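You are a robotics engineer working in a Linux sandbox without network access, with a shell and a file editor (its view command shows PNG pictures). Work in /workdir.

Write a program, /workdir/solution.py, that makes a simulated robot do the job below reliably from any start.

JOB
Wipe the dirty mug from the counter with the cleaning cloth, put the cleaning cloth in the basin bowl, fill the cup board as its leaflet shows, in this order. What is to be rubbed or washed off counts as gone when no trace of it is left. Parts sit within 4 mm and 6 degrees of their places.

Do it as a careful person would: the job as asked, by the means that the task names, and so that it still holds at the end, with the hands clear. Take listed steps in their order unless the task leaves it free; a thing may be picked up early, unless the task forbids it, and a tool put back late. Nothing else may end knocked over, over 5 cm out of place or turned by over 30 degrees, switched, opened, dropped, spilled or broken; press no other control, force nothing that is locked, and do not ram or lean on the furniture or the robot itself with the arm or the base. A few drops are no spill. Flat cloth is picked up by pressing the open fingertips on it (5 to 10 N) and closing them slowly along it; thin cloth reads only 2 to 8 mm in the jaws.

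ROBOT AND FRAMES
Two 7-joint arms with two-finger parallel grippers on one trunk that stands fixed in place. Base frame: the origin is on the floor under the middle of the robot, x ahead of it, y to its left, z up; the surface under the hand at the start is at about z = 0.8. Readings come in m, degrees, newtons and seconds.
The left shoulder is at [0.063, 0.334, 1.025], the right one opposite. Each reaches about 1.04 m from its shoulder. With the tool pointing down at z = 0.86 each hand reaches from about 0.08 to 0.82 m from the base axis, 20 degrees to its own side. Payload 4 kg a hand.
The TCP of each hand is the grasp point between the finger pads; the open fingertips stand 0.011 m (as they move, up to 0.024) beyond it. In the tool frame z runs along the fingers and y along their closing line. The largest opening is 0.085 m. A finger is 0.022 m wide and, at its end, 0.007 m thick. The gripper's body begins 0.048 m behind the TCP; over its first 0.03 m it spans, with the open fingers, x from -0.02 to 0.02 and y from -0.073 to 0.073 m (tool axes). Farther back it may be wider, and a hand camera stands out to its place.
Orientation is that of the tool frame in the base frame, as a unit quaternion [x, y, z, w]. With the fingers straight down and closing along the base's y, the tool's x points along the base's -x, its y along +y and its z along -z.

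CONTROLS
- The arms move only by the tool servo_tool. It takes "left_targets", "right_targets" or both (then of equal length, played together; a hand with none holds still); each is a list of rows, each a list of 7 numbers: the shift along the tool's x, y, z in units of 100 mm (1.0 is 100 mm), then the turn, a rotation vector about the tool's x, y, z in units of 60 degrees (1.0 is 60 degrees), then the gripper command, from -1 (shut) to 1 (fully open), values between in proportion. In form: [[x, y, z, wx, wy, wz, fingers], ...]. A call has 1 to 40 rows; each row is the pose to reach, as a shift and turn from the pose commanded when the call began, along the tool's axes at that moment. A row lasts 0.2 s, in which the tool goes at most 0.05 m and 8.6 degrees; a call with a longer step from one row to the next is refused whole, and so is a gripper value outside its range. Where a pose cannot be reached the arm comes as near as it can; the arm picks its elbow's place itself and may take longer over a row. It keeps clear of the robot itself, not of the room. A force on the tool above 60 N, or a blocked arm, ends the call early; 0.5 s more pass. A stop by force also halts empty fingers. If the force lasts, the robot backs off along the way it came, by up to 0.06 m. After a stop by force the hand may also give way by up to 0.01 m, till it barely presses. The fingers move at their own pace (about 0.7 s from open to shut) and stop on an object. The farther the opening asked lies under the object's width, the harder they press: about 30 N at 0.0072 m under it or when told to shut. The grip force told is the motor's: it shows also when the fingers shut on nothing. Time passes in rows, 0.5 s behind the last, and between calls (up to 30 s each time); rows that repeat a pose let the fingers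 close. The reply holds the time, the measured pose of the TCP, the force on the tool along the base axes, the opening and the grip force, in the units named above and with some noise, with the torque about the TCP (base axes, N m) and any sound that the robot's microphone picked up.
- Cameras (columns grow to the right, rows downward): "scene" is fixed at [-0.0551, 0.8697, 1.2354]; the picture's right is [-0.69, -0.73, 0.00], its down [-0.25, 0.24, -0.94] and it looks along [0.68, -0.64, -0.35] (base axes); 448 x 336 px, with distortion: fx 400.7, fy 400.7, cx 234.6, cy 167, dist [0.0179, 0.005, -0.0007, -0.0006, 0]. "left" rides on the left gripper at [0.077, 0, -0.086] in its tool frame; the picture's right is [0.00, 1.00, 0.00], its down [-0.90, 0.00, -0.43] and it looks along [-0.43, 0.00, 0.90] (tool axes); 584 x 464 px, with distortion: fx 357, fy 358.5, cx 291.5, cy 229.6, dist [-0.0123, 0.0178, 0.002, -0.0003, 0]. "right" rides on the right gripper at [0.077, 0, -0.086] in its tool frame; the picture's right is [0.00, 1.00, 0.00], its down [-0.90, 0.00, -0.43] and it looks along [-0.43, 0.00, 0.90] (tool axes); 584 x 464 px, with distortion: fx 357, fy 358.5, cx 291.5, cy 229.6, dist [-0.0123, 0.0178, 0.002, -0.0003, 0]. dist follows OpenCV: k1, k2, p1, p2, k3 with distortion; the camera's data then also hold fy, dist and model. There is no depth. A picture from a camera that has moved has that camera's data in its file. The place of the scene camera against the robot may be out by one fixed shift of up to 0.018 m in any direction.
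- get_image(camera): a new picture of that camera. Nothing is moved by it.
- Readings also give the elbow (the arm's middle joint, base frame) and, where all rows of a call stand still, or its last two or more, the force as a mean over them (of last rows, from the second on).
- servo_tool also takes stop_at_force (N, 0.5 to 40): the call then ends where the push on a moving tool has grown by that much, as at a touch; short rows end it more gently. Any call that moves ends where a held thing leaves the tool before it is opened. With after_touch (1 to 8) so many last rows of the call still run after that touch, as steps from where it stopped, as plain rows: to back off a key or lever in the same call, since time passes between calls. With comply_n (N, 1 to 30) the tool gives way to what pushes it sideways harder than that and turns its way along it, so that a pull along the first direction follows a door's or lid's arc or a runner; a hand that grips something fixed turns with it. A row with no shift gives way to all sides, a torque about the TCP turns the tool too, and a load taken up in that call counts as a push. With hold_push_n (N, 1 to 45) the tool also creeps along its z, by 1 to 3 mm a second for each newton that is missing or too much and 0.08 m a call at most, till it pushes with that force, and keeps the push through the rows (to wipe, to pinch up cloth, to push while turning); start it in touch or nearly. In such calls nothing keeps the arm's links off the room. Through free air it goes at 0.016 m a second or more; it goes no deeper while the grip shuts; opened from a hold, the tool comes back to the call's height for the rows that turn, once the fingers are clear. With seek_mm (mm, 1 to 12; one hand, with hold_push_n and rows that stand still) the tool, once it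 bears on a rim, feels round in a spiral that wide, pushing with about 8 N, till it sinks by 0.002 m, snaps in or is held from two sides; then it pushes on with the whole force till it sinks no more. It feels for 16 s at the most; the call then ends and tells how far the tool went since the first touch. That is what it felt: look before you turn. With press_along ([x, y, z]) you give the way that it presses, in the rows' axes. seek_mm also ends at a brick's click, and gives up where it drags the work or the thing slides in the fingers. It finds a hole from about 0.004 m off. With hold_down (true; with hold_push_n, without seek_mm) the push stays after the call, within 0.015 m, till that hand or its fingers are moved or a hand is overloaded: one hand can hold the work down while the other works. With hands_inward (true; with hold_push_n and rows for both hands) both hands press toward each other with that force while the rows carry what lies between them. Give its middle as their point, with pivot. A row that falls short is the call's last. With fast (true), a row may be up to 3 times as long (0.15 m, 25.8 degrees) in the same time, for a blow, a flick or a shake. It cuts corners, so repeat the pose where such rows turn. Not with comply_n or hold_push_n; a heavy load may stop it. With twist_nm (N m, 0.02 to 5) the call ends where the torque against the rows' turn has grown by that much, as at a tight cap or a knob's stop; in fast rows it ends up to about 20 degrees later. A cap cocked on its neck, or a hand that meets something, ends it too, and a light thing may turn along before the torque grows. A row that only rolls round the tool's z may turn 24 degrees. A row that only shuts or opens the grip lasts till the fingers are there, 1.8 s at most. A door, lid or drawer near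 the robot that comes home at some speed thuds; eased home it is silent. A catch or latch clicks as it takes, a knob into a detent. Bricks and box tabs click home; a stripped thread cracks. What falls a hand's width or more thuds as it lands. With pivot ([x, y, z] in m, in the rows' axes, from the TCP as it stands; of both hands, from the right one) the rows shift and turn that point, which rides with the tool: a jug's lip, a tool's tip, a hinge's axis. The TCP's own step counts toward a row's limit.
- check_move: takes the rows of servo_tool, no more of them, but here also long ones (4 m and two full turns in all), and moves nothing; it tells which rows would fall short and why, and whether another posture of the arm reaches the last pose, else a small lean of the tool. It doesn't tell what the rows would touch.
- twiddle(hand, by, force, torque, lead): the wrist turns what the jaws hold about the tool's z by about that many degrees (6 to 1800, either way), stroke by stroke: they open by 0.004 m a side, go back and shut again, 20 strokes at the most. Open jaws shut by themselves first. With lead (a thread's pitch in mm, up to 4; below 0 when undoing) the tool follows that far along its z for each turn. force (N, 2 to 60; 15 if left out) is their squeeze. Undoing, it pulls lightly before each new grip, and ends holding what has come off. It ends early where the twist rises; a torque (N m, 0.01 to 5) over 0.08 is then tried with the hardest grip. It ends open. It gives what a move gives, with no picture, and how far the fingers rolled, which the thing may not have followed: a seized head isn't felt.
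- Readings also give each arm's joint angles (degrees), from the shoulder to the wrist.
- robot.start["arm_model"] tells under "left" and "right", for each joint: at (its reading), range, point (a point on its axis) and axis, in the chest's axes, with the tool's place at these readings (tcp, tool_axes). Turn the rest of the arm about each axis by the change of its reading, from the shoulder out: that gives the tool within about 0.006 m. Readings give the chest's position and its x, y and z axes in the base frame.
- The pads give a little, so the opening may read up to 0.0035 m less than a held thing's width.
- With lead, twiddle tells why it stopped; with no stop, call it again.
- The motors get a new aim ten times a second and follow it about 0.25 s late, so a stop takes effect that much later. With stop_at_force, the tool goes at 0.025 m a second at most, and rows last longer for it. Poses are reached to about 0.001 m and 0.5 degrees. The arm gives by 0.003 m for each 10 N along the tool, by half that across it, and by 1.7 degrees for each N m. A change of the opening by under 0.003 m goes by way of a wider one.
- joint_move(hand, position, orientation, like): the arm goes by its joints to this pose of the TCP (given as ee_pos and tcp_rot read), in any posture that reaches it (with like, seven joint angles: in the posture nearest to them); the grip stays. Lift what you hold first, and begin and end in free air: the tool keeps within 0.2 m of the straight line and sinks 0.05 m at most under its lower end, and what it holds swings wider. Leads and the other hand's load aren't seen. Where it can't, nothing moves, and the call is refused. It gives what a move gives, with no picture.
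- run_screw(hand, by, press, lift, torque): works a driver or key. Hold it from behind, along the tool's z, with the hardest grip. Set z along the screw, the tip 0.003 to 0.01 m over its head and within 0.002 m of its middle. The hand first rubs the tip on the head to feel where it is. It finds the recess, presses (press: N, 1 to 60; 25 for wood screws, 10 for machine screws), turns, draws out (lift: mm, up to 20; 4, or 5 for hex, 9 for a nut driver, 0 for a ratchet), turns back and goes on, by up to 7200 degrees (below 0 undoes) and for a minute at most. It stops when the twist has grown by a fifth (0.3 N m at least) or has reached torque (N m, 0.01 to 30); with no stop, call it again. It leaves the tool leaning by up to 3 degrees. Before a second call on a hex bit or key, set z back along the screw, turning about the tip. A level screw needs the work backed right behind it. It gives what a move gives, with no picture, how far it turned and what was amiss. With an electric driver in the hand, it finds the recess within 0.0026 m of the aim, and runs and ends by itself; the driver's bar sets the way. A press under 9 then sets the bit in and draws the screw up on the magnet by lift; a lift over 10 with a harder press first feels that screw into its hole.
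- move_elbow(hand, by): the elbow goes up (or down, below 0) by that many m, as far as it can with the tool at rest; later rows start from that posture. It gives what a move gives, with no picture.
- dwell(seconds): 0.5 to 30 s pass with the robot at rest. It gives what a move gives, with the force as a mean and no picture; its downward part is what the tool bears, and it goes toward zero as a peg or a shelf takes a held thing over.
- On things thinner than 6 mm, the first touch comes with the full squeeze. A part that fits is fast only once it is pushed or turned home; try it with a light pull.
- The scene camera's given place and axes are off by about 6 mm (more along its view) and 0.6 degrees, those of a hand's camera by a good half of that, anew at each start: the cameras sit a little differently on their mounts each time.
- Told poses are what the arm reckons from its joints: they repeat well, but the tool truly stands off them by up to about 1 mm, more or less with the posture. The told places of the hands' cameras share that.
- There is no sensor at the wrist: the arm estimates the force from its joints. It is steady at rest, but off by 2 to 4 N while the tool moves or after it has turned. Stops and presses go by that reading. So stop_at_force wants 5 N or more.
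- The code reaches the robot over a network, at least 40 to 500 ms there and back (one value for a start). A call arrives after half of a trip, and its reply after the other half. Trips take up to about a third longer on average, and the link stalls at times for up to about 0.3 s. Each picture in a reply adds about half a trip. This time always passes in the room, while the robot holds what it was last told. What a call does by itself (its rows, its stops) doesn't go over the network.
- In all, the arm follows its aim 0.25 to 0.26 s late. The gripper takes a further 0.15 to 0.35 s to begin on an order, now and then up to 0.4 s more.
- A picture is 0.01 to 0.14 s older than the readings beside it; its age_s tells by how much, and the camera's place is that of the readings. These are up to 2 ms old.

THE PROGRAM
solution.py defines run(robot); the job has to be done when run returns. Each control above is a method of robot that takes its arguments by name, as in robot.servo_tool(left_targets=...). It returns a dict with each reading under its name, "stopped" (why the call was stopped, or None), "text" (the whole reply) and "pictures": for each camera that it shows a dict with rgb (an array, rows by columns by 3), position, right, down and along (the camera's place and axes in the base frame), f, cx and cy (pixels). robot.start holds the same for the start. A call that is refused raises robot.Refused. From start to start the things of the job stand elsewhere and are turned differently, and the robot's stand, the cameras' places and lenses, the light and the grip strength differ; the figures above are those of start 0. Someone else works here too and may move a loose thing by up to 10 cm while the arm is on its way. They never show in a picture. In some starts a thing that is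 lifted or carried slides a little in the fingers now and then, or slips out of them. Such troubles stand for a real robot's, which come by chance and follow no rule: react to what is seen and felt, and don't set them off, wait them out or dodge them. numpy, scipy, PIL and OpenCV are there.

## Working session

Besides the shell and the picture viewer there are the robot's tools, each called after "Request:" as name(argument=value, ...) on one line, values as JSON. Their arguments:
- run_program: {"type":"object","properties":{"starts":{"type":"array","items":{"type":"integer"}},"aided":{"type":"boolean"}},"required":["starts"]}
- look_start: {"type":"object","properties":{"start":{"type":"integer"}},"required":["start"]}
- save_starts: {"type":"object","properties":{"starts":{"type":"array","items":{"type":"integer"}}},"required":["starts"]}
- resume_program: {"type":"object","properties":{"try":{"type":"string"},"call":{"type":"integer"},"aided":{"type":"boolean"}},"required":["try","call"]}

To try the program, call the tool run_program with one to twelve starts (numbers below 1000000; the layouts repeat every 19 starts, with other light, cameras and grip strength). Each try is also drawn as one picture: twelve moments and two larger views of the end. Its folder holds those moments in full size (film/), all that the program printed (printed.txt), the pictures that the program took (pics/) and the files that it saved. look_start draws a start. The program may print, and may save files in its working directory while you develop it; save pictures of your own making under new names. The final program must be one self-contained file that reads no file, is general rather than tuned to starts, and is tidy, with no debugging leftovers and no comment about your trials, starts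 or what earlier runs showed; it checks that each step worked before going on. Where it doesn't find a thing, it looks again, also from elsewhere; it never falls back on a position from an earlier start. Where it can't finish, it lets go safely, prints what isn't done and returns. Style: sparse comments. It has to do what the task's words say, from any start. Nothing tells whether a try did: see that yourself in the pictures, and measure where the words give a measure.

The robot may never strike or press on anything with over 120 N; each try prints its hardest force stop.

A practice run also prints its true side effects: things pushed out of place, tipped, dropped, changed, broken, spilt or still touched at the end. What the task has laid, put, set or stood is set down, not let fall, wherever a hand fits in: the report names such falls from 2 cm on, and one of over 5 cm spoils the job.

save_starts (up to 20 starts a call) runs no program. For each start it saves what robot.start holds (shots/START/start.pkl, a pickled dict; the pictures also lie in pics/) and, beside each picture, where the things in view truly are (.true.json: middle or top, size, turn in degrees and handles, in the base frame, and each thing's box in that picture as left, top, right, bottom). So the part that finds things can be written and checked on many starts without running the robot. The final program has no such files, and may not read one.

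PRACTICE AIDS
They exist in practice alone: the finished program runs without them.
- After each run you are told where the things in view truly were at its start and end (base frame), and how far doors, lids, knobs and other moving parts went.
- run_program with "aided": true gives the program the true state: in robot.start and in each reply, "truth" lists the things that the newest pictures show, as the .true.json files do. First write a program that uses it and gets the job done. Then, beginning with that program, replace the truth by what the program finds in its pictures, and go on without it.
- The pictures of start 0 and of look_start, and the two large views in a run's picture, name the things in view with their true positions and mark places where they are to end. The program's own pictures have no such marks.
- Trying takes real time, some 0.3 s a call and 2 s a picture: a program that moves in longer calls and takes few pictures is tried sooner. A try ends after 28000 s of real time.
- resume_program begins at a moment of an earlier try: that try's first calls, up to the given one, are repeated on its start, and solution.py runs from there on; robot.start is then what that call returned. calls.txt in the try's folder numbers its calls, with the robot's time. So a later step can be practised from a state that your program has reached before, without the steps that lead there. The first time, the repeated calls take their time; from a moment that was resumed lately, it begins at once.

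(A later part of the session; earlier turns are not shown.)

```bash
cd /workdir && cat dev/p1_motion.py dev/p2_plan.py
```

```text
"""Wipe the dirty mug, lay the cloth in the basin and fill the cup board.

A pose is [x, y, z, yaw, tilt, cant]: the TCP, the bearing of the hand's camera side, the lean of
the fingers toward that side and their lean along the closing line.
"""
from contextlib import suppress
from dataclasses import dataclass
from functools import cached_property
from itertools import cycle

import cv2
import numpy as np
from scipy import ndimage
from scipy.optimize import least_squares
from scipy.spatial.transform import Rotation

COUNTER = 0.8
UP = np.array([0.0, 0.0, 1.0])
OPEN = 0.085
FINGERTIP, PAD_HALF = 0.024, 0.011
WRIST, UPPER_ARM, FOREARM = 0.31, 0.421, 0.314
LENS, LENS_TILT = np.array([0.077, 0.0, -0.086]), 25.5


class Failed(Exception):
    pass


def wrap(angle):
    return (angle + 180.0) % 360.0 - 180.0


def heading(angle):
    angle = np.radians(angle)
    return np.stack([np.cos(angle), np.sin(angle), np.zeros_like(angle)], -1)


def bearing(vector):
    return np.degrees(np.arctan2(vector[..., 1], vector[..., 0]))


def length(vector):
    return np.linalg.norm(vector, axis=-1)


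def apart(a, b):
    return length(np.asarray(a)[..., :2] - np.asarray(b)[..., :2])


def pose_at(point, yaw, tilt=0.0, cant=0.0):
    return np.array([*point, yaw, tilt, cant], float)


def shifted(pose, shift):
    out = np.array(pose, float)
    out[..., :3] += shift
    return out


def at_height(pose, z):
    out = np.array(pose, float)
    out[..., 2] = z
    return out


def axes(pose):
    angles = pose[..., [3, 5, 4]] * [1, 1, -1]
    return Rotation.from_euler("ZXY", angles, degrees=True).as_matrix() * [1, -1, -1]


def lens_at(point, yaw, tilt):
    pose = pose_at(point, yaw, tilt)
    return shifted(pose, -axes(pose) @ LENS)


def between(a, b, step, turn=8.2):
    count = int(np.ceil(max(length((b - a)[:3]) / step, length((b - a)[3:]) / turn, 1)))
    return np.linspace(a, b, count + 1)[1:]


class Hand:
    def __init__(self, robot, name):
        self.robot, self.name, self.reply = robot, name, robot.start
        self.side = 1 if name == "left" else -1
        shoulder = robot.start["arm_model"][name]["point"][1]
        self.shoulder = robot.start["chest position"] + shoulder @ np.array(robot.start["chest axes"])
        self.home = pose_at([0.45, 0.58 * self.side, 1.12], 20 * self.side, 15)
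        self.aim = self.measured()
        self.opening = OPEN
        self.mount = np.zeros(6)
        self.sidesteps = cycle((0.0, 0.03, -0.03))

    def read(self, key):
        return np.array(self.reply[f"{self.name}_{key}"], float)

    @property
    def gap(self):
        return float(self.read("finger_gap"))

    @property
    def holds(self):
        return self.opening == 0 and self.gap > 0.0012

    def measured(self):
        turned = Rotation.from_quat(self.read("tcp_rot")).as_matrix() * [1, -1, -1]
        yaw, cant, tilt = Rotation.from_matrix(turned).as_euler("ZXY", degrees=True)
        return self.unwound(pose_at(self.read("ee_pos"), yaw, -tilt, cant))

    def outward(self, point):
        return bearing(np.asarray(point)[..., :2] - self.shoulder[:2])

    def unwound(self, pose):
        """The same pose with its yaw within half a turn of the arm's own bearing."""
        out, ahead = np.array(pose, float), self.outward(pose)
        out[..., 3] = ahead + wrap(out[..., 3] - ahead)
        return out

    def wrist(self, pose):
        return pose[..., :3] - WRIST * axes(pose)[..., 2] - self.shoulder

    def within_reach(self, pose):
        span = length(self.wrist(pose))[..., None]
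        return shifted(pose, self.wrist(pose) * [1, 1, 0] * (np.clip(span, 0.28, 0.71) / span - 1))

    def strain(self, pose):
        """0 for an easy pose, up to a few near the arm's limits, infinite beyond them."""
        fingers, wrist = axes(pose)[..., 2], self.wrist(pose)
        span, ahead = length(wrist), bearing(wrist)
        bend = np.arccos(np.clip((span ** 2 + FOREARM ** 2 - UPPER_ARM ** 2) / (2 * span * FOREARM), -1, 1))
        slope = (np.arcsin(wrist[..., 2] / span) - bend)[..., None]
        forearm = heading(ahead) * np.cos(slope) + UP * np.sin(slope)
        flex = np.degrees(np.arccos(np.clip((forearm * fingers).sum(-1), -1, 1)))
        twist = np.abs(wrap(pose[..., 3] - ahead))
        parts = np.maximum([(span - 0.66) / 0.062, (0.33 - span) / 0.065, (flex - 100) / 14, (twist - 90) / 65], 0)
        return np.where(parts.max(0) > 1, np.inf, (parts ** 2).sum(0))

    def path(self, ways, step=0.045, turn=8.2):
        """Poses with their openings; a way is a pose to go to or, as a number, an opening from there on."""
        pose, opening, path = self.aim, self.opening, []
        for way, following in zip(ways, [*ways[1:], 0.0]):
            if np.ndim(way):
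                path += [(p, opening) for p in between(pose, self.unwound(way), step, turn)]
                pose = path[-1][0]
            else:
                opening = way
                if not np.ndim(following):
                    path.append((pose, opening))
        return path

    def move(self, *ways, step=0.045, turn=8.2, **options):
        """Follows the ways and tells whether the hand got to their end."""
        path = self.path(ways, step, turn)
        while path:
            count = 1
            while count < min(40, len(path)) and length((path[count][0] - self.aim)[3:]) < 170:
                count += 1
            part, path = path[:count], path[count:]
            frame = axes(self.aim)
            rows = [[*(pose - self.aim)[:3] @ frame * 10,
                     *Rotation.from_matrix(frame.T @ axes(pose)).as_rotvec(degrees=True) / 60,
                     2 * opening / OPEN - 1] for pose, opening in part]
            self.reply = self.robot.servo_tool(**{f"{self.name}_targets": np.array(rows).tolist()}, **options)
            goal, self.opening = part[-1]
            if not self.settle(goal, "hold_push_n" in options):
                return False
        return True

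    def go(self, *ways, **options):
        if not self.move(*ways, **options):
            raise Failed(f"the {self.name} hand stopped short ({self.reply['stopped'] or 'out of reach'})")

    def settle(self, goal, crept=False):
        here = self.measured()
        here[3] = goal[3] + wrap(here[3] - goal[3]) if abs(wrap(here[3] - goal[3])) < 30 else here[3]
        there = length((here - goal)[:3]) < 0.012 and length((here - goal)[3:]) < 6
        self.aim = goal if there and not crept and not self.reply["stopped"] else here
        return (there or crept) and not self.reply["stopped"]

    def grip(self, opening):
        self.move(opening)
        return self.gap

    def unfold(self, pose):
        """Goes to a pose in free air with the elbow up and the wrist in the middle of its range."""
        ahead = self.outward(pose)
        posture = [-self.side * ahead, 0, 0, 100, 0, 55, self.side * wrap(ahead - pose[3])]
        try:
            self.reply = self.robot.joint_move(
                hand=self.name, position=pose[:3].tolist(), like=[float(angle) for angle in posture],
                orientation=Rotation.from_matrix(axes(pose)).as_quat().tolist())
            return self.settle(self.unwound(pose))
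        except self.robot.Refused:
            wound = self.outward(self.aim) - self.side * self.read("joint angles")[6]
            self.aim[3] = wound + wrap(self.aim[3] - wound)
            return self.move(pose)


@dataclass(frozen=True)
class Kind:
    name: str
    radius: float
    floor: float
    height: float
    wall: float
    cant: float
    bite: float
    clarity: float
    handle: float = 0.0


COASTER = Kind("coaster", 0.046, 0.043, 0.017, 0.0017, 0.0, 0.0105, 0.36)
CREAM_MUG = Kind("cream mug", 0.0465, 0.0345, 0.088, 0.0035, 6.4, 0.03, 0.28, 0.084)
GREY_MUG = Kind("grey mug", 0.0453, 0.0335, 0.087, 0.0035, 6.0, 0.03, 0.28, 0.083)
CLEAR_GLASS = Kind("clear glass", 0.0373, 0.0285, 0.085, 0.0018, 5.4, 0.03, 0.21)
SMOKED_GLASS = Kind("smoked glass", 0.0394, 0.0315, 0.087, 0.0018, 4.5, 0.03, 0.25)
MUGS, GLASSES = (GREY_MUG, CREAM_MUG), (SMOKED_GLASS, CLEAR_GLASS)  # the darker one first
HANDLE_BAR = np.array([[0.053, 0.07], [0.057, 0.07], [0.061, 0.069], [0.065, 0.067], [0.069, 0.064], [0.073, 0.06]])

BOARD_HALF, BOARD_TOP = np.array([0.13, 0.14]), COUNTER + 0.02
RECESSES = np.array([[-0.0675, 0.079], [0.0675, 0.079], [-0.0675, -0.056], [0.0675, -0.056]])
RECESS_RADIUS, RECESS_DEPTH, CORK = 0.048, 0.006, 0.004
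LABELS = (CREAM_MUG, GREY_MUG, CLEAR_GLASS, SMOKED_GLASS)
BASIN_MIDDLE, BASIN_HALF, BASIN_TOP = np.array([0.035, 0.0]), np.array([0.225, 0.25]), COUNTER + 0.125
BOWL_FLOOR, BOWL_HALF, TAP_TOP = COUNTER + 0.028, np.array([0.07, 0.17]), COUNTER + 0.33
PLUG, PLUG_RADIUS, TOWEL, TRAY = np.array([0.04, 0.0, 0.003]), 0.03, 0.33, 0.003
PINCH_OPENING, CLOSE, WIPE_HEIGHT = 0.03, 0.17, 0.062
CLOTH_MIDDLE, CLOTH_CLEAR = COUNTER + 0.015, COUNTER + 0.32

# Balls in the tool frame, as x, y, z and radius.
HAND_BALLS = np.array(
    [[0, side * y, z, r] for side in (1, -1) for y, z, r in
     ((0.017, 0.012, 0.013), (0.022, -0.008, 0.014), (0.032, -0.03, 0.018), (0.047, -0.06, 0.022))]
    + [[0, 0, -z, 0.047] for z in (0.1, 0.15, 0.2, 0.25, 0.31)]
    + [[0.08, y, -0.1, 0.028] for y in (-0.015, 0.015)])


@dataclass(eq=False)
class Thing:
    kind: Kind
    at: np.ndarray
    yaw: float = 0.0
    sunk: float = None  # the bearing of its low side, if it stands askew

    @property
    def top(self):
        return self.at + UP * self.kind.height

    def discs(self):
        """Its outline from above, as distance along the handle and radius."""
        reach = self.kind.handle
        return [(0.0, self.kind.radius)] + [(reach - back, 0.008) for back in (0.008, 0.022) if reach]


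@dataclass
class Board:
    at: np.ndarray
    yaw: float

    def point(self, spot):
        spot = np.asarray(spot, float)
        return self.at + spot[..., :1] * heading(self.yaw) + spot[..., 1:] * heading(self.yaw + 90)

    def spot(self, point):
        return (point - self.at) @ heading(self.yaw + np.array([0.0, 90.0])).T

    def beyond(self, point):
        return (np.abs(self.spot(point)) - BOARD_HALF).max(-1)

    def seat(self, kind, index):
        return self.point(RECESSES[index]) + UP * (CORK * (kind is not COASTER) - RECESS_DEPTH)


class Room:
    """What stands where, and how far a hand or a carried thing keeps off it."""

    def __init__(self):
        self.things, self.bare = [], None
        self.bowl = self.board = self.cloth = None

    @property
    def cups(self):
        return [thing for thing in self.things if thing.kind is not COASTER]

    @property
    def worktop(self):
        """The middle of the counter in front of the basin."""
        return np.array([self.bowl[0] - 0.39, self.bowl[1], COUNTER])

    def move_board(self, board):
        for thing in self.things:
            if self.board.beyond(thing.at) < 0:
                thing.at = at_height(board.point(self.board.spot(thing.at)), thing.at[2])
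                thing.yaw += board.yaw - self.board.yaw
        self.board = board

    def stand(self, thing, point):
        seat = min((self.board.seat(thing.kind, index) for index in range(4)), key=lambda seat: apart(seat, point))
        ground = BOARD_TOP if self.board.beyond(point) < 0 else COUNTER + TRAY * (thing.kind is COASTER)
        thing.at = at_height(point, seat[2] if apart(seat, point) < 0.012 else ground)

    def neighbour(self, thing, points):
        """How far it is from each point to the nearest other thing."""
        return np.min([apart(points, other.at) + 0.03 * (other.kind is COASTER)
                       for other in self.things if other is not thing], axis=0)

    def free_spots(self, thing):
        return self.bare[(self.neighbour(thing, self.bare) > 0.125) & (self.board.beyond(self.bare) > 0.06)]

    def in_bowl(self, point):
        return (np.abs(point - self.bowl)[..., :2] < BOWL_HALF).all(-1)

    def off_basin(self, points):
        outside = np.abs(points[..., :2] - self.bowl[:2] - BASIN_MIDDLE) - BASIN_HALF + 0.05
        return length(np.maximum(outside, 0)) - 0.05

    def gap(self, points, across, below, skip):
        def off(aside, top):
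            return np.maximum(aside - across, points[..., 2] - below - top)

        if self.bowl is None:
            return points[..., 2] - below - BASIN_TOP
        x, y, z = np.moveaxis(points - at_height(self.bowl, COUNTER), -1, 0)
        basin = off(self.off_basin(points), BASIN_TOP)
        leaflet = off(np.maximum(0.5 * z - 0.03 - x, BASIN_HALF[1] - y), TAP_TOP)
        gaps = [basin, leaflet, off(np.maximum(0.04 - x, y - BASIN_HALF[1]), TAP_TOP)]
        for thing in self.things:
            if thing is not skip:
                gaps += [off(apart(points, thing.at + out * heading(thing.yaw)) - radius, thing.top[2])
                         for out, radius in thing.discs()]
        return np.min(gaps, axis=0)

    def hand_gap(self, poses, skip=None):
        points = poses[..., None, :3] + HAND_BALLS[:, :3] @ np.swapaxes(axes(poses), -1, -2)
        return self.gap(points, HAND_BALLS[:, 3], HAND_BALLS[:, 3], skip).min(-1)

    def thing_gap(self, thing, feet, yaws):
        return np.min([self.gap(feet + out * heading(yaws), radius, 0.0, thing)
                       for out, radius in thing.discs()], axis=0)


def pinch_pose(kind, foot, yaw, side, tilt):
    """The pose that pinches the rim, with the thing's middle to the left (side 1) or right of the hand."""
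    yaw = np.asarray(yaw, float)
    pose = np.zeros(yaw.shape + (6,))
    pose[..., 3], pose[..., 4], pose[..., 5] = yaw, tilt, side * kind.cant
    depth = kind.bite * 2 / 3
    radius = kind.radius - kind.wall / 2 - depth * np.tan(np.radians(kind.cant)) - PAD_HALF ** 2 / (4 * kind.radius)
    corner = PAD_HALF * abs(np.sin(np.radians(tilt)))
    contact = foot + UP * (kind.height - depth + corner) - side * radius * heading(yaw + 90)
    pose[..., :3] = contact - axes(pose)[..., 2] * (FINGERTIP + depth - kind.bite)
    return pose


@dataclass
class Plan:
    cost: float
    hand: Hand
    take: np.ndarray
    put: np.ndarray
    route: np.ndarray = None


def pinch_costs(room, hand, thing, foot, yaws, side, tilt):
    poses = pinch_pose(thing.kind, foot, yaws, side, tilt)
    gap = room.hand_gap(poses, thing)
    cost = hand.strain(poses) + hand.strain(shifted(poses, UP * 0.05))
    return poses, cost + np.where(gap < 0.002, np.inf, 3 * np.maximum(1 - gap / 0.025, 0) ** 2)


def plan_carry(room, hand, thing, foot, yaw, extra=0.0, start=None):
    """The easiest rim pinch that takes a thing to a place, or None."""
    start, kind, best = start or thing, thing.kind, None
    yaws = start.yaw + np.arange(0.0, 360.0, 7.5)
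    for side in (1, -1):
        for tilt in (0, 8, 14, 20, 27):
            takes, take_cost = pinch_costs(room, hand, thing, start.at, yaws, side, tilt)
            puts, put_cost = pinch_costs(room, hand, thing, foot, yaws + yaw - start.yaw, side, tilt)
            takes, puts = hand.unwound(takes), hand.unwound(puts)
            take_cost += np.abs(takes[:, 3] - hand.outward(start.at)) / 400
            if start.sunk is not None:
                take_cost += np.abs(wrap(yaws - side * 90 - start.sunk)) / 10
            cost = take_cost[:, None] + put_cost + np.abs(takes[:, 3:4] - puts[:, 3]) / 300
            cost += extra + tilt / 15 + 2 * (kind is COASTER and tilt > 15)
            if kind.handle:
                off_handle = np.abs(wrap(yaws - side * 90 - start.yaw)) > 40
                cost[~np.diag(off_handle)] = np.inf
            i, j = np.unravel_index(cost.argmin(), cost.shape)
            if cost[i, j] < (best.cost if best else np.inf):
                best = Plan(cost[i, j], hand, takes[i], puts[j])
    return best


def carried(thing, take, poses):
    """Where a thing that was pinched at `take` is, and how it is turned, with the hand at these poses."""
    arm, turned = thing.at - take[:3], poses[..., 3] - take[3]
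    return poses[..., :3] + UP * arm[2] + length(arm[:2]) * heading(bearing(arm) + turned), wrap(thing.yaw + turned)


def plan_route(room, thing, plan):
    """Poses that carry a thing round the others, as low and as straight as can be, or None."""
    start, end = (np.hstack([carried(thing, plan.take, pose)[0], pose[3:]]) for pose in (plan.take, plan.put))
    detours = np.vstack([np.zeros(3), *(out * heading(np.arange(0.0, 360.0, 22.5)) for out in (0.06, 0.13, 0.21))])

    def stretch(a, b):
        feet = at_height(between(a, b, 0.01, 2.7), COUNTER + height)
        return shifted(feet, feet[:, :3] - carried(thing, plan.take, feet)[0])

    def passes(a, b):
        poses = stretch(a, b)
        feet, yaws = carried(thing, plan.take, poses)
        gap = np.minimum(room.thing_gap(thing, feet, yaws), room.hand_gap(poses, thing))
        away = [apart(feet, tip) + np.abs(poses[:, 3] - tip[3]) / 1000 for tip in (start, end)]
        needed = np.minimum(margin, 0.25 * np.minimum(*away) - 0.002)
        return (gap > needed).all() and np.isfinite(plan.hand.strain(poses)).all()

    for height, margin in ((0.048, 0.015), (0.048, 0.006), (0.11, 0.012), (0.135, 0.005)):
        outs, ins = ([via for via in (shifted(tip, d) for d in detours) if passes(tip, via)] for tip in (start, end))
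        pairs = [(a, b) for a in outs for b in ins]
        for a, b in sorted(pairs, key=lambda p: apart(start, p[0]) + 0.9 * apart(*p) + apart(p[1], end))[:600]:
            if passes(a, b):
                legs = zip([start, start, a, b], [start, a, b, end])
                return np.vstack([stretch(*leg)[::-3][::-1] for leg in legs])
    return None


def easiest(room, thing, plans):
    """The easiest of these plans for which there is a route, or None."""
    for plan in sorted(filter(None, plans), key=lambda plan: plan.cost)[:6]:
        plan.route = plan_route(room, thing, plan)
        if plan.route is not None:
            return plan
    return None


def plan_leg(room, left, right, thing, foot, yaw):
    """The next carry toward a place that the left hand reaches: straight there, or to a better start."""
    direct = easiest(room, thing, [plan_carry(room, left, thing, foot, yaw)])
    if direct and (direct.cost < 3 or room.board.beyond(thing.at) < 0):
        return direct
    plans, spots = [direct], room.free_spots(thing)
    handy = (left.shoulder + right.shoulder) / 2 + [0.4, -0.08, 0.0]
    for spot in spots[np.argsort(apart(spots, handy) - np.minimum(room.neighbour(thing, spots), 0.17))][:9:4]:
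        for turned in np.arange(0.0, 360.0, 30.0) if thing.kind.handle else [thing.yaw]:
            onward = plan_carry(room, left, thing, foot, yaw, start=Thing(thing.kind, spot, turned))
            if onward:
                plans += [plan_carry(room, hand, thing, spot, turned, onward.cost + 2) for hand in (left, right)]
    return easiest(room, thing, plans)


def handle_poses(foot, yaw):
    """Over a mug's handle and on it, with the hand and its camera leaning away from the mug."""
    pose = np.zeros(np.shape(foot)[:-1] + (6,))
    pose[..., :3], pose[..., 3:] = foot + 0.075 * heading(yaw) + 0.062 * UP, [yaw, -30, 0]
    return shifted(pose, -0.06 * axes(pose)[..., 2]), pose


def wiping_cost(room, left, right, mug, feet, yaw):
    """How awkward it is to hold a mug there with the left hand while the right one works in it."""
    over, hold = handle_poses(feet, yaw)
    gap = room.hand_gap(hold, mug)
    inside = np.concatenate([feet + UP * WIPE_HEIGHT, np.zeros_like(feet)], -1)
    cost = left.strain(over) + left.strain(hold) + right.strain(inside) + right.strain(at_height(inside, CLOTH_CLEAR))
    cost += 3 * np.maximum(1 - gap / 0.03, 0) + 40 * np.maximum(0.16 - room.neighbour(mug, feet), 0)
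    return cost + np.where((gap < 0.003) | (wrap(yaw) < 35), np.inf, abs(wrap(yaw - 100)) / 45)


def plan_wiping_place(room, left, right, mug):
    """A carry to a place that will do even if the mug comes to stand a little otherwise."""
    spots, yaws = np.vstack([mug.at, room.free_spots(mug)]), np.arange(45.0, 101.0, 5.0)
    errors = [(0.006 * heading(angle), turn) for angle in (0.0, 90.0, 180.0, 270.0) for turn in (-4, 4)]
    costs = np.max([[wiping_cost(room, left, right, mug, spots + shift, yaw + turn) for yaw in yaws]
                    for shift, turn in errors], axis=0) + 4 * apart(spots, mug.at)
    best = zip(*np.unravel_index(np.argsort(costs, axis=None)[:24:2], costs.shape))
    return easiest(room, mug, [plan_carry(room, hand, mug, spots[j], yaws[i], 2 * costs[i, j])
                               for i, j in best for hand in (left, right) if not hand.holds])


def handle_gaps(room, board, turn=0.0):
    """How far the mugs' handles would keep off the basin and the leaflet."""
    bare = Room()
    bare.bowl = room.bowl
    return [bare.thing_gap(Thing(kind, board.at), board.seat(kind, index), board.yaw + turn)
            for index, kind in enumerate(LABELS) if kind.handle]


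def yaw_on_board(room, thing):
    """Handles point to the right of whoever reads the labels, or as nearly so as there is room for."""
    if not thing.kind.handle:
        return thing.yaw
    turns = np.array(sorted(range(-90, 91, 2), key=abs))
    fits = handle_gaps(room, room.board, turns)[LABELS.index(thing.kind)] > 0
    return room.board.yaw + turns[fits.argmax()]


def plan_slide(room, hand, slid):
    """The least shift of the board that makes room for the handles and keeps it near its place."""
    shifts = np.mgrid[-0.02:0.001:0.004, 0:0.046:0.001, 0:1].reshape(3, -1).T
    board = Board(room.board.at + shifts, room.board.yaw)
    farthest = np.max([apart(board.point(recess), hand.shoulder) for recess in RECESSES], axis=0)
    cost = 100 * np.maximum(0.009 - np.min(handle_gaps(room, board), axis=0), 0)
    cost += 3 * np.maximum(farthest - 0.73, 0) + length(shifts) + 1000 * (length(shifts + slid) > 0.045)
    return shifts[cost.argmin()]


def plan_look(room, hand, point, height, turn=0.0, handle=None):
    """A pose with the camera right over a point, or as nearly so as the arm allows."""
    ahead = hand.outward(point)
    options = np.array([(back, swing, tilt) for back in (0.0, -0.04, 0.04, 0.08, 0.14)
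                        for swing in range(-75, 76, 25) for tilt in (4, 11, 18, 25, 33, 42)])
    poses = np.array([lens_at(point + UP * height - back * heading(ahead), ahead + turn + swing, tilt)
                      for back, swing, tilt in options])
    cost = hand.strain(poses) + np.abs(options - [0, 0, 20]) @ [100, 1 / 120, 1 / 25]
    cost += 50 * (room.hand_gap(poses) < 0.025)
    if handle is not None:
        cost += 2 * (np.abs(np.abs(wrap(handle - poses[:, 3])) - 125) < 30)
    return poses[cost.argmin()] if cost.min() < 50 else None


def plan_reach(room, hand, point, tilt):
    """An easy pose at a point, with the fingers closing across the counter."""
    options = np.array([(yaw, lean) for yaw in range(-60, 61, 15) for lean in range(0, 66, 5)])
    poses = np.array([pose_at(point, yaw, lean) for yaw, lean in options])
    cost = hand.strain(poses) + np.abs(options - [0, tilt]) @ [1 / 60, 1 / 40] + 5 * (room.hand_gap(poses) < 0.025)
    return poses[cost.argmin()]
```

```bash
cd /workdir && cat dev/p3_vision.py
```

```text
DIRECTIONS, CIRCLE = np.arange(0.0, 180.0, 10.0), np.arange(2.0, 360.0, 5.0)
LIFTS = (-0.0055, 0.0, 0.0055)


def grid(middle, half, step):
    x, y = (np.arange(-n, n + 1) * step for n in np.round(np.broadcast_to(half, 2) / step))
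    return middle + np.stack(np.broadcast_arrays(x[:, None], y, 0.0), -1)


def polar(middle, radii, angles=CIRCLE):
    return middle + np.asarray(radii)[:, None] * heading(angles)[:, None]


def peak(scores):
    return np.unravel_index(np.argmax(scores), np.shape(scores))


def tones(rgb):
    """Brightness and warmth, on a scale on which the grain is about even."""
    red, green, blue = np.moveaxis(np.log(rgb + 20), -1, 0)
    return np.stack([(red + green + blue) / 3, (red - blue) / 3], -1)


def seat(picture, mount):
    """The true place and axes of a camera that sits on its hand a little otherwise than it is told to."""
    told = np.array([picture[key] for key in ("right", "down", "along")], float)
    return picture["position"] + mount[:3] @ told, Rotation.from_rotvec(mount[3:]).as_matrix() @ told


def take_view(hand):
    pose, half = hand.measured(), hand.gap / 2
    tip = FINGERTIP - 7 * half ** 2
    finger = [(half - 0.004, tip + 0.002), (half + 0.012, tip + 0.002),
              (half - 0.004, tip - 0.06), (half + 0.036, tip - 0.06)]
    knuckle = [(half + 0.03, tip - 0.04), (0.08, -0.06), (0.01, -0.06), (half, tip - 0.04)]
    parts = np.array([[[x, side * y, z] for y, z in part for x in (-0.014, 0.014)]
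                      for part in (finger, knuckle) for side in (1, -1)])
    picture = hand.robot.get_image(camera=hand.name)["pictures"][hand.name]
    return View(picture, hand.mount, pose[:3] + parts @ axes(pose).T)


class View:
    """A hand camera's picture, to be read at points of the room."""

    def __init__(self, picture, mount, fingers):
        self.picture, self.mount, self.fingers = picture, mount, fingers
        self.lens, self.frame = seat(picture, mount)
        self.rgb = np.asarray(picture["rgb"], np.float32)
        self.clear = np.full(self.rgb.shape[:2], 255, np.uint8)
        for part in fingers:
            self.hide(part)
        self.past_fingers = self.clear.copy()

    def project(self, points):
        picture, local = self.picture, (points - self.lens) @ self.frame.T
        x, y = np.moveaxis(local[..., :2] / np.maximum(local[..., 2:], 0.01), -1, 0)
        k1, k2, p1, p2, k3 = picture["dist"]
        square = np.minimum(x * x + y * y, 1.5)
        stretch = 1 + square * (k1 + square * (k2 + square * k3)) + 2 * (p1 * y + p2 * x)
        return np.stack([picture["f"] * (x * stretch + p2 * square) + picture["cx"],
                         picture["fy"] * (y * stretch + p1 * square) + picture["cy"]], -1)

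    def read(self, image, points):
        return cv2.remap(image, self.project(points).astype(np.float32), None, cv2.INTER_LINEAR)

    def colours(self, points):
        return self.read(self.rgb, points)

    def sees(self, points):
        return self.read(self.clear, points) == 255

    def hide(self, points):
        cv2.fillConvexPoly(self.clear, cv2.convexHull(self.project(points).reshape(-1, 2).astype(np.int32)), 0)

    def hide_things(self, things):
        for thing in things:
            self.hide(np.array([polar(end, [thing.kind.radius + 0.008]) for end in (thing.at, thing.top)]))
        return self

    @cached_property
    def plan_view(self):
        """The picture that the camera would take looking straight down: its corner's slopes and its pixels."""
        step = 1 / self.picture["f"]
        points = grid(self.lens - UP, 1.3, 10 * step)
        seen = points[self.sees(points)]
        points = grid((seen.min(0) + seen.max(0)) / 2, np.ptp(seen[:, :2], axis=0) / 2 + 10 * step, step)
        return (points[0, 0] - self.lens)[:2], self.project(points).astype(np.float32)

    def from_above(self, image):
        return cv2.remap(image, self.plan_view[1], None, cv2.INTER_LINEAR)

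    @cached_property
    def edges(self):
        """For each direction, how clearly a sharp edge lies across it, from 0 to 255 whatever its contrast."""
        seen = ndimage.binary_erosion(self.from_above(self.past_fingers) == 255, iterations=6)
        image, spots, energy = tones(self.from_above(self.rgb)), grid(np.zeros(3), 11, 1.0), []
        for angle in DIRECTIONS:
            across, along = spots @ heading(angle), spots @ heading(angle + 90)
            slope = cv2.filter2D(image, -1, across * np.exp(-0.5 * (across / 1.2) ** 2 - 0.5 * (along / 5) ** 2))
            energy.append(slope[..., 0] ** 2 + slope[..., 1] ** 2)
        grain = np.median([layer[seen][::7] for layer in energy[::3]]) + 1e-9
        edges = np.empty((len(energy), *seen.shape), np.uint8)
        for index, layer in enumerate(energy):
            sharp = np.maximum(layer - 0.8 * cv2.GaussianBlur(layer * seen, (0, 0), 5), 0) * seen
            edges[index] = 255 * sharp / (layer + 4 * (energy[index - len(energy) // 2] + grain))
        return edges

    def in_plan(self, points):
        slopes = (points[..., :2] - self.lens[:2]) / (self.lens[2] - points[..., 2:])
        return (slopes - self.plan_view[0]) * self.picture["f"]

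    def edge_at(self, points, normals):
        layers = np.broadcast_to(np.round(normals / 10) % len(DIRECTIONS), points.shape[:-1])
        where = [layers, *np.moveaxis(self.in_plan(points), -1, 0)]
        return ndimage.map_coordinates(self.edges, where, np.float32, order=1) / 255

    def rings(self, middles, radii):
        """For a level ring round each point: the mean edge on it, and the share of it that is in sight."""
        scale = self.picture["f"] / (self.lens[2] - middles[0, 0, 2])
        shifts = np.round(polar(0, radii)[..., :2] * scale).astype(int)
        reach, (rows, columns) = np.abs(shifts).max(), self.edges.shape[1:]
        clear = np.pad(self.from_above(self.clear) == 255, reach)
        edges = np.pad(self.edges, ((0, 0), (reach, reach), (reach, reach))) * clear
        total = np.zeros((2, rows, columns), np.float32)
        for angle, spots in zip(CIRCLE, shifts + reach):
            windows = [np.s_[i:i + rows, j:j + columns] for i, j in spots]
            layer = edges[round(angle / 10) % len(DIRECTIONS)]
            total[0] += np.maximum(layer[windows[0]], layer[windows[-1]])
            total[1] += clear[windows[0]]
        total[0] /= 255
        where = self.in_plan(middles)[..., ::-1].astype(np.float32)
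        return np.maximum([cv2.remap(part, where, None, cv2.INTER_CUBIC) for part in total], 0) / len(CIRCLE)


def ring_scores(views, middles, *radii):
    edge, sight = sum(view.rings(middles, radii) for view in views)
    return edge / (sight + 0.2)


def vessel_scores(views, kind, feet):
    """How well rim and floor show over each point, at the best of the heights by which it may be out."""
    return np.max([0.65 * ring_scores(views, feet + UP * (lift + kind.height), kind.radius, kind.radius - kind.wall)
                   + 0.35 * ring_scores(views, feet + UP * (lift + CORK), kind.floor) for lift in LIFTS], axis=0)


def find_bowl(view, near, within):
    """The middle of the basin's floor, from the round plug in it."""
    spots = grid(near + PLUG, within, 0.001)
    scores = ring_scores([view], spots, PLUG_RADIUS)
    return spots[peak(scores)] - PLUG, scores.max()


def board_outline():
    """Points on the edges of the board and its recesses, with the directions across these edges."""
    spots = [middle + RECESS_RADIUS * heading(CIRCLE[::2])[:, :2] for middle in RECESSES]
    normals = [CIRCLE[::2]] * len(RECESSES)
    for angle in (0.0, 90.0, 180.0, 270.0):
        spots.append((heading(angle) + np.linspace(-0.9, 0.9, 36)[:, None] * heading(angle + 90))[:, :2] * BOARD_HALF)
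        normals.append(np.full(36, angle))
    return np.vstack(spots), np.hstack(normals)


def board_edges(view, board, within):
    """The clearest edge near each point of the outline, how clear it is, and whether it is in sight."""
    spots, normals = board_outline()
    offsets = np.linspace(-within, within, 41)
    points = polar(board.point(spots)[:, None], offsets, normals + board.yaw)
    edges = view.edge_at(points, normals[:, None] + board.yaw) * (1 - 0.5 * (offsets / within) ** 2)
    seen = view.sees(points).all(1)
    return points[np.arange(len(points)), edges.argmax(1)], seen * edges.max(1), seen


def fit_board(views, board, within, calibrate=False):
    """The board's pose that fits the views best and, if asked for, how the camera sits on the hand."""
    spots, normals = board_outline()
    slack = np.array([0.003] * 3 + [0.005] * 3)
    sightings = [board_edges(view, board, within) for view in views]

    def unpack(values):
        mount = values[3:] * slack if calibrate else views[0].mount
        return Board(board.at + values[:3] * [0.004, 0.004, 0], board.yaw + values[2]), mount

    def errors(values):
        guess, mount = unpack(values)
        out = [values]
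        for view, (points, clarity, _) in zip(views, sightings):
            lens, frame = seat(view.picture, mount)
            rays = (points - view.lens) @ view.frame.T @ frame
            hits = lens + rays * (BOARD_TOP - lens[2]) / rays[:, 2:]
            off = ((hits - guess.point(spots)) * heading(normals + guess.yaw)).sum(1)
            out.append(0.25 * clarity * (clarity > 0.3) * np.arcsinh(off / 0.0003))
        return np.hstack(out)

    start = [0, 0, 0, *(views[0].mount / slack if calibrate else [])]
    return unpack(least_squares(errors, start).x)


def calibrate_on_board(views, board):
    for within in (0.011, 0.004, 0.002):
        board, mount = fit_board(views, board, within, calibrate=True)
        views = [View(view.picture, mount, view.fingers) for view in views]
    return board, mount


def track_board(view, board):
    """The board's pose close to the known one, and how far the picture speaks for it (above 0) or against it."""
    for within in (0.005, 0.002):
        board = fit_board([view], board, within)[0]
    _, clarity, seen = board_edges(view, board, 0.001)
    return board, (clarity[seen] - 0.3).sum()


def find_board(view, near, within, yaws):
    step, margin = 0.003, 66
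    spots, (outline, normals) = grid(near, within + margin * step, step / 3), board_outline()
    edges = [ndimage.maximum_filter(view.edge_at(spots, angle), 5)[::3, ::3] for angle in DIRECTIONS]
    size, scores = len(edges[0]) - 2 * margin, []
    for yaw in yaws:
        corners = np.round(Board(np.zeros(3), yaw).point(outline) / step).astype(int) + margin
        layers = np.round((normals + yaw) / 10).astype(int) % len(DIRECTIONS)
        scores.append(sum(edges[layer][i:i + size, j:j + size] for (i, j, _), layer in zip(corners, layers)))
    turn, i, j = peak(scores)
    return track_board(view, Board(spots[::3, ::3][i + margin, j + margin], wrap(yaws[turn])))


def find_things(room, views, families, known):
    """One thing of each family in a hand's overviews, the clearest first, where nothing else stands."""
    feet, families, found = grid(room.worktop, (0.26, 0.75), 0.0015), list(families), []
    for view in views:
        view.hide(room.board.point((BOARD_HALF + 0.005) * [[1, 1], [1, -1], [-1, 1], [-1, -1]]))
    while families:
        views = [view.hide_things(known + found) for view in views]
        kinds = list(set(sum(families, ())))
        scores = np.array([vessel_scores(views, kind, feet) for kind in kinds])
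        for thing in known + found:
            scores[:, apart(feet, thing.at) < 0.072] = 0
        index, *spot = peak(scores)
        print("DBG found", kinds[index].name, scores.max())
        if scores.max() < kinds[index].clarity:
            raise Failed(f"a {kinds[index].name.split()[-1]} is not to be seen")
        found.append(Thing(kinds[index], feet[tuple(spot)].copy()))
        families.remove(next(family for family in families if kinds[index] in family))
    return found


def tell_apart(views, cups):
    for family in (MUGS, GLASSES):
        pair = [cup for cup in cups if cup.kind in family]
        pair.sort(key=lambda cup: shade(min(views, key=lambda view: apart(view.lens, cup.at)), cup))
        pair[0].kind, pair[1].kind = family


def shade(view, thing):
    """How bright a vessel's inside is against what lies round it."""
    inside, outside = (view.colours(polar(thing.top, thing.kind.radius + offsets)).sum(-1)
                       for offsets in (np.linspace(-0.032, -0.004, 10), np.array([0.004, 0.008])))
    return np.median(inside) / (np.percentile(outside, 65) + 1)


def find_vessel(room, view, thing, within):
    """Where a thing stands near its known place, and how well it shows."""
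    kind, feet = thing.kind, grid(thing.at, within, 0.001)
    scores = vessel_scores([view], kind, feet) + 0.04 * (apart(feet, thing.at) < 0.012)
    for other in room.things:
        if other is not thing and (other.kind is COASTER) == (kind is COASTER):
            scores[apart(feet, other.at) < 0.06] = 0
    for recess in empty_recesses(view, room.board) if kind is COASTER else []:
        scores[apart(feet, recess) < 0.015] = 0
    return feet[peak(scores)].copy(), scores.max()


def empty_recesses(view, board):
    """A recess is as wide as a coaster, but lighter than its cork."""
    seats = [board.seat(COASTER, index) for index in range(len(RECESSES))]
    return [point for point in seats if shade(view, Thing(COASTER, point)) > 0.82]


def centre_vessel(view, thing):
    kind, feet = thing.kind, grid(thing.at, 0.004, 0.00025)

    def ring(height, least, most):
        return np.max([view.edge_at(feet[..., None, :] + UP * height + radius * heading(CIRCLE), CIRCLE).mean(-1)
                       for radius in np.arange(least, most, 0.0005)], axis=0)

    rim = ring(kind.height, kind.radius - kind.wall, kind.radius + 0.0012)
    return feet[peak(ring(CORK, kind.floor - 0.001, kind.floor + 0.0022) + rim / 2)].copy()


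def find_low_side(view, cup):
    """The way in which a cup's rim stands aside from its floor, or None if it stands upright."""
    floors = grid(cup.at + UP * CORK, 0.03, 0.001)
    scores = np.max([ring_scores([view], floors + UP * lift, cup.kind.floor) for lift in (0.0, 0.008)], axis=0)
    floor = floors[peak(scores + 0.05 * (apart(floors, cup.at) < 0.005))]
    return bearing(cup.at - floor) if apart(cup.at, floor) > 0.0055 else None


def find_handle(room, view, mug):
    yaws = np.arange(-180.0, 180.0, 0.5)
    bar = polar(mug.at, HANDLE_BAR[:, 0], yaws) + UP * HANDLE_BAR[:, 1:]
    sides = [np.max([view.edge_at(bar + side * half * heading(yaws + 90)[:, None], yaws[:, None] + 90).mean(1)
                     for half in (0.0055, 0.006, 0.0065)], axis=0) for side in (1, -1)]
    scores = ndimage.gaussian_filter1d(np.sqrt((sides[0] + 0.05) * (sides[1] + 0.05)), 1, mode="wrap")
    scores[room.gap(bar[:, 3], 0.0, 0.0, mug) < 0] = 0
    return yaws[scores.argmax()]


def find_cloth(room, view, near, within):
    """The middle of a dull, crumpled patch in the bowl or on the counter, and how creased it is."""
    spots = grid(near, within, 0.002)
    seen = ndimage.binary_erosion(view.sees(spots), iterations=4)
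    light = tones(view.read(cv2.GaussianBlur(view.rgb, (0, 0), 1), spots))[..., 0]
    dull = seen & (np.abs(light - np.percentile(light, 75) + 0.5) < 0.35)
    slope = ndimage.gaussian_filter(light, 1, (1, 0)) + 1j * ndimage.gaussian_filter(light, 1, (0, 1))
    folds = dull * slope ** 2 / (np.abs(slope) ** 2 + 0.012 ** 2)
    creased = ndimage.gaussian_filter(np.abs(folds), 11) - np.abs(ndimage.gaussian_filter(folds, 11))
    creased *= room.in_bowl(spots) | (room.off_basin(spots) > 0.02)
    patches = ndimage.label(creased >= 0.4 * creased.max())[0]
    return spots[patches == patches[peak(creased)]].mean(0), creased.max()


def bare_counter(room, views):
    """Points of the counter with nothing flat lying on them, far enough from its edge to stand a cup on."""
    spots, votes = grid(room.worktop, (0.26, 0.75), 0.005), 0
    for view in views:
        seen, tone = view.sees(spots), tones(view.read(cv2.GaussianBlur(view.rgb, (0, 0), 2), spots))
        bright = tone[..., 0] > np.percentile(tone[seen, 0], 50)
        usual = (np.abs(tone - np.median(tone[seen & bright], axis=0)) < [0.33, 0.045]).all(-1)
        votes += seen * (usual - 0.5)
    bare = votes > 0
    for cup in room.cups:
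        bare |= apart(spots, cup.at) < np.where(votes == 0, 0.07, cup.kind.floor)
    bare = ndimage.binary_closing(bare, np.ones((7, 7))) & (spots[..., 0] < room.bowl[0] - TOWEL)
    return spots[::3, ::3][ndimage.distance_transform_edt(bare, 0.005)[::3, ::3] > 0.05]


def stain(view, mug):
    """How much browner the inside of a mug is than the light in the room, from about 0 to 1."""
    wall = polar(mug.at, np.linspace(0.035, 0.039, 12)) + UP * np.linspace(0.025, 0.06, 12)[:, None]
    mouth = wall + (view.lens - wall) * (mug.top - wall)[..., 2:] / (view.lens - wall)[..., 2:]
    seen = view.sees(wall) & (apart(mouth, mug.at) < mug.kind.radius - 0.009)
    if not seen.any():
        raise Failed("the inside of the mug is not in sight")
    red, _, blue = view.colours(wall)[seen].mean(0) / np.percentile(view.rgb, 75, axis=(0, 1))
    return (red - blue) / (red + 0.04)
```

```bash
cd /workdir && grep -n "Trouble" runs/014_start15/printed.txt; awk '/grey mug slipped/{print NR}' runs/014_start15/printed.txt; n=$(awk '/grey mug slipped/{print NR}' runs/014_start15/printed.txt); sed -n "$((n-22)),$((n+25))p" runs/014_start15/printed.txt | cut -c1-260; ls runs/014_start15 runs/014_start15/film
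```

```text
223:Trouble: the coaster slipped from the fingers
332:Trouble: the grey mug slipped from the fingers
368:Trouble: a mug is not to be seen
404:Trouble: a mug is not to be seen
440:Trouble: a mug is not to be seen
332
#209 pic right place_on_board/carry/check_unmoved
DBG   prepinch 0.44929802
#210 t500.9 r [0.4437, -0.2682, 0.8809] F [-2.0, 0.2, 0.4] gap 0.0304 0.1 q [-17, 27, -30, 110, 10, 47, 1] carry  
#211 t502.4 r [0.4435, -0.2683, 0.8809] F [-1.5, -0.4, 1.0] gap 0.0052 22.6 q [-17, 27, -30, 110, 10, 47, 2] carry  
#212 t503.9 r [0.4433, -0.2686, 0.9291] F [-0.6, -0.9, -4.8] gap 0.0052 22.8 q [-19, 23, -31, 106, 7, 56, 3] carry  
#213 t507.0 r [0.412, -0.073, 0.9284] F [-1.1, -2.0, -2.5] gap 0.0052 22.4 q [36, 20, 0, 105, 0, 48, -88] carry  
#214 t509.4 r [0.4123, -0.0741, 0.8883] F [-0.5, -0.6, -2.8] gap 0.0052 22.3 q [36, 24, 0, 108, 0, 42, -88] set_down  
#215 t511.3 r [0.4126, -0.0738, 0.8817] F [0.6, 0.8, -1.5] gap 0.0052 22.8 q [36, 25, 0, 109, 0, 40, -88] set_down  
#216 t512.6 r [0.4126, -0.0739, 0.8807] F [0.5, 1.4, 0.5] gap 0.024 0.0 q [36, 25, 0, 109, 0, 40, -88] set_down  
#217 t513.9 r [0.4124, -0.0738, 0.9258] F [-0.2, 0.9, -0.1] gap 0.024 0.1 q [36, 21, 0, 105, 0, 48, -88] set_down  
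#218 t518.3 r [0.45, -0.5798, 1.1198] F [0.5, 1.8, -0.4] gap 0.0853 0.0 q [-16, 10, 24, 84, -9, 72, 21] travel  
#219 t522.8 l [0.4124, -0.0151, 0.9509] F [1.0, -1.5, -0.3] gap 0.0853 0.0 q [27, 21, -22, 104, 14, 39, -12] travel  
#220 pic left place_on_board/locate
DBG locate grey mug [ 0.4452 -0.0495  0.8   ] 0.4527873182296753 0.17 -32.0 False
DBG carry grey mug left 0.23894135126104257 [  0.4229  -0.0853   0.8809 -32.       0.       6.    ] [  0.6993   0.3388   0.8989 -92.4726   0.       6.    ] 0.04800000000000004
#221 t526.3 l [0.423, -0.085, 0.9257] F [1.5, 1.9, -0.9] gap 0.0296 0.0 q [48, 40, -7, 71, 10, 71, -25] travel  
#222 pic left place_on_board/carry/check_unmoved
DBG   prepinch 0.28382093
#223 t530.0 l [0.4231, -0.0855, 0.8803] F [-0.1, -1.6, -0.1] gap 0.0296 0.1 q [48, 43, -6, 75, 11, 65, -26] carry  
#224 t531.3 l [0.4233, -0.085, 0.8805] F [-0.1, -1.5, 0.2] gap 0.0048 21.7 q [48, 43, -6, 75, 11, 65, -26] carry  
#225 t532.8 l [0.4229, -0.0852, 0.9292] F [-0.7, -0.4, 0.5] gap 0.0136 0.0 q [48, 40, -7, 71, 10, 72, -25] carry  
#226 t537.1 l [0.5693, 0.3378, 0.9295] F [-0.1, -3.3, -0.4] gap 0.0 19.1 q [-15, 31, -21, 90, 14, 55, 82] carry STOP stopped in row 19 (left hand): the held thing left the tool; the commanded pose is now the measured one ['stopped in row 19 (left hand): the he
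Trouble: the grey mug slipped from the fingers
#227 t538.0 r [0.45, -0.58, 1.1199] F [1.0, 0.7, -0.6] gap 0.0853 0.1 q [-16, 10, 24, 84, -9, 72, 21] back_off  
#228 t539.1 r [0.4405, -0.5769, 1.1584] F [0.6, 1.3, -0.4] gap 0.0853 0.0 q [-16, 8, 24, 79, -8, 79, 20] back_off  
#229 t540.0 r [0.4402, -0.5767, 1.1584] F [0.5, 1.8, -0.5] gap 0.0853 0.1 q [-16, 8, 24, 79, -8, 79, 20] back_off  
#230 t540.8 r [0.4498, -0.5803, 1.1204] F [0.4, 2.7, 0.1] gap 0.0853 0.1 q [-16, 10, 24, 84, -9, 73, 21] back_off  
#231 t543.2 r [0.4502, -0.5801, 1.1199] F [0.6, 1.2, -1.5] gap 0.0853 0.1 q [-43, 10, -9, 84, -2, 72, 14] back_off  
#232 t544.4 l [0.5694, 0.3371, 0.9296] F [-2.0, -2.7, 0.1] gap 0.0149 0.1 q [-15, 31, -21, 90, 14, 55, 82] back_off  
#233 t545.5 l [0.5655, 0.3368, 0.9696] F [-0.3, -2.1, -1.1] gap 0.0149 0.0 q [-16, 28, -22, 87, 12, 61, 83] back_off  
#234 t546.4 l [0.5647, 0.3365, 1.0005] F [-0.1, -2.2, -0.3] gap 0.0149 0.1 q [-16, 26, -23, 84, 11, 66, 84] back_off  
#235 t550.0 l [0.4496, 0.579, 1.1204] F [-0.7, -2.1, 0.7] gap 0.0149 0.2 q [-33, 10, 3, 84, -5, 72, 17] back_off  
#236 t551.3 l [0.4502, 0.5802, 1.1198] F [-1.5, -1.9, 1.0] gap 0.0149 0.0 q [-42, 10, -8, 84, -2, 72, 15] back_off  
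#237 t554.2 l [0.5646, 0.3361, 0.9695] F [-1.3, -3.6, 0.3] gap 0.0853 0.1 q [-15, 20, -19, 101, 10, 42, -8] travel  
#238 pic left place_on_board/locate
DBG locate grey mug [0.6215 0.3384 0.818 ] 0.23164009392261506 0.17
#239 t557.2 l [0.5651, 0.3365, 1.0997] F [0.2, -1.4, -0.6] gap 0.0853 0.0 q [-16, 15, -20, 83, 6, 65, -4] travel  
#240 pic left place_on_board/locate
DBG locate grey mug [0.6145 0.1994 0.818 ] 0.27045366168022156 0.3
#241 t561.4 l [0.5991, 0.2914, 1.099] F [-1.7, -2.5, -0.2] gap 0.0853 0.1 q [13, 31, -2, 58, 19, 91, -90] travel  
#242 pic left place_on_board/locate
DBG locate grey mug [0.7045 0.2094 0.818 ] 0.27821069955825806 0.3
#243 t566.9 l [0.5816, 0.3719, 1.0997] F [-1.5, -4.6, -1.7] gap 0.0853 0.0 q [-34, 26, -34, 70, 0, 77, 54] travel  
#244 pic left place_on_board/locate
DBG locate grey mug [0.7075 0.2064 0.8   ] 0.3361285924911499 0.3 157.0 False
#245 t570.3 l [0.6202, 0.2488, 0.9574] F [0.3, -0.5, -0.4] gap 0.0853 0.0 q [-9, 35, -25, 79, 10, 59, 22] travel  
#246 pic left place_on_board/locate
DBG locate grey mug [0.7125 0.1374 0.8   ] 0.23627375066280365 0.17
runs/014_start15:
calls.txt
film
film.png
log.pkl
pics
printed.txt
solution.py

runs/014_start15/film:
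00_0s.png
01_27s.png
02_52s.png
03_100s.png
04_128s.png
05_168s.png
06_238s.png
07_302s.png
08_375s.png
09_463s.png
10_577s.png
11_686s.png
```

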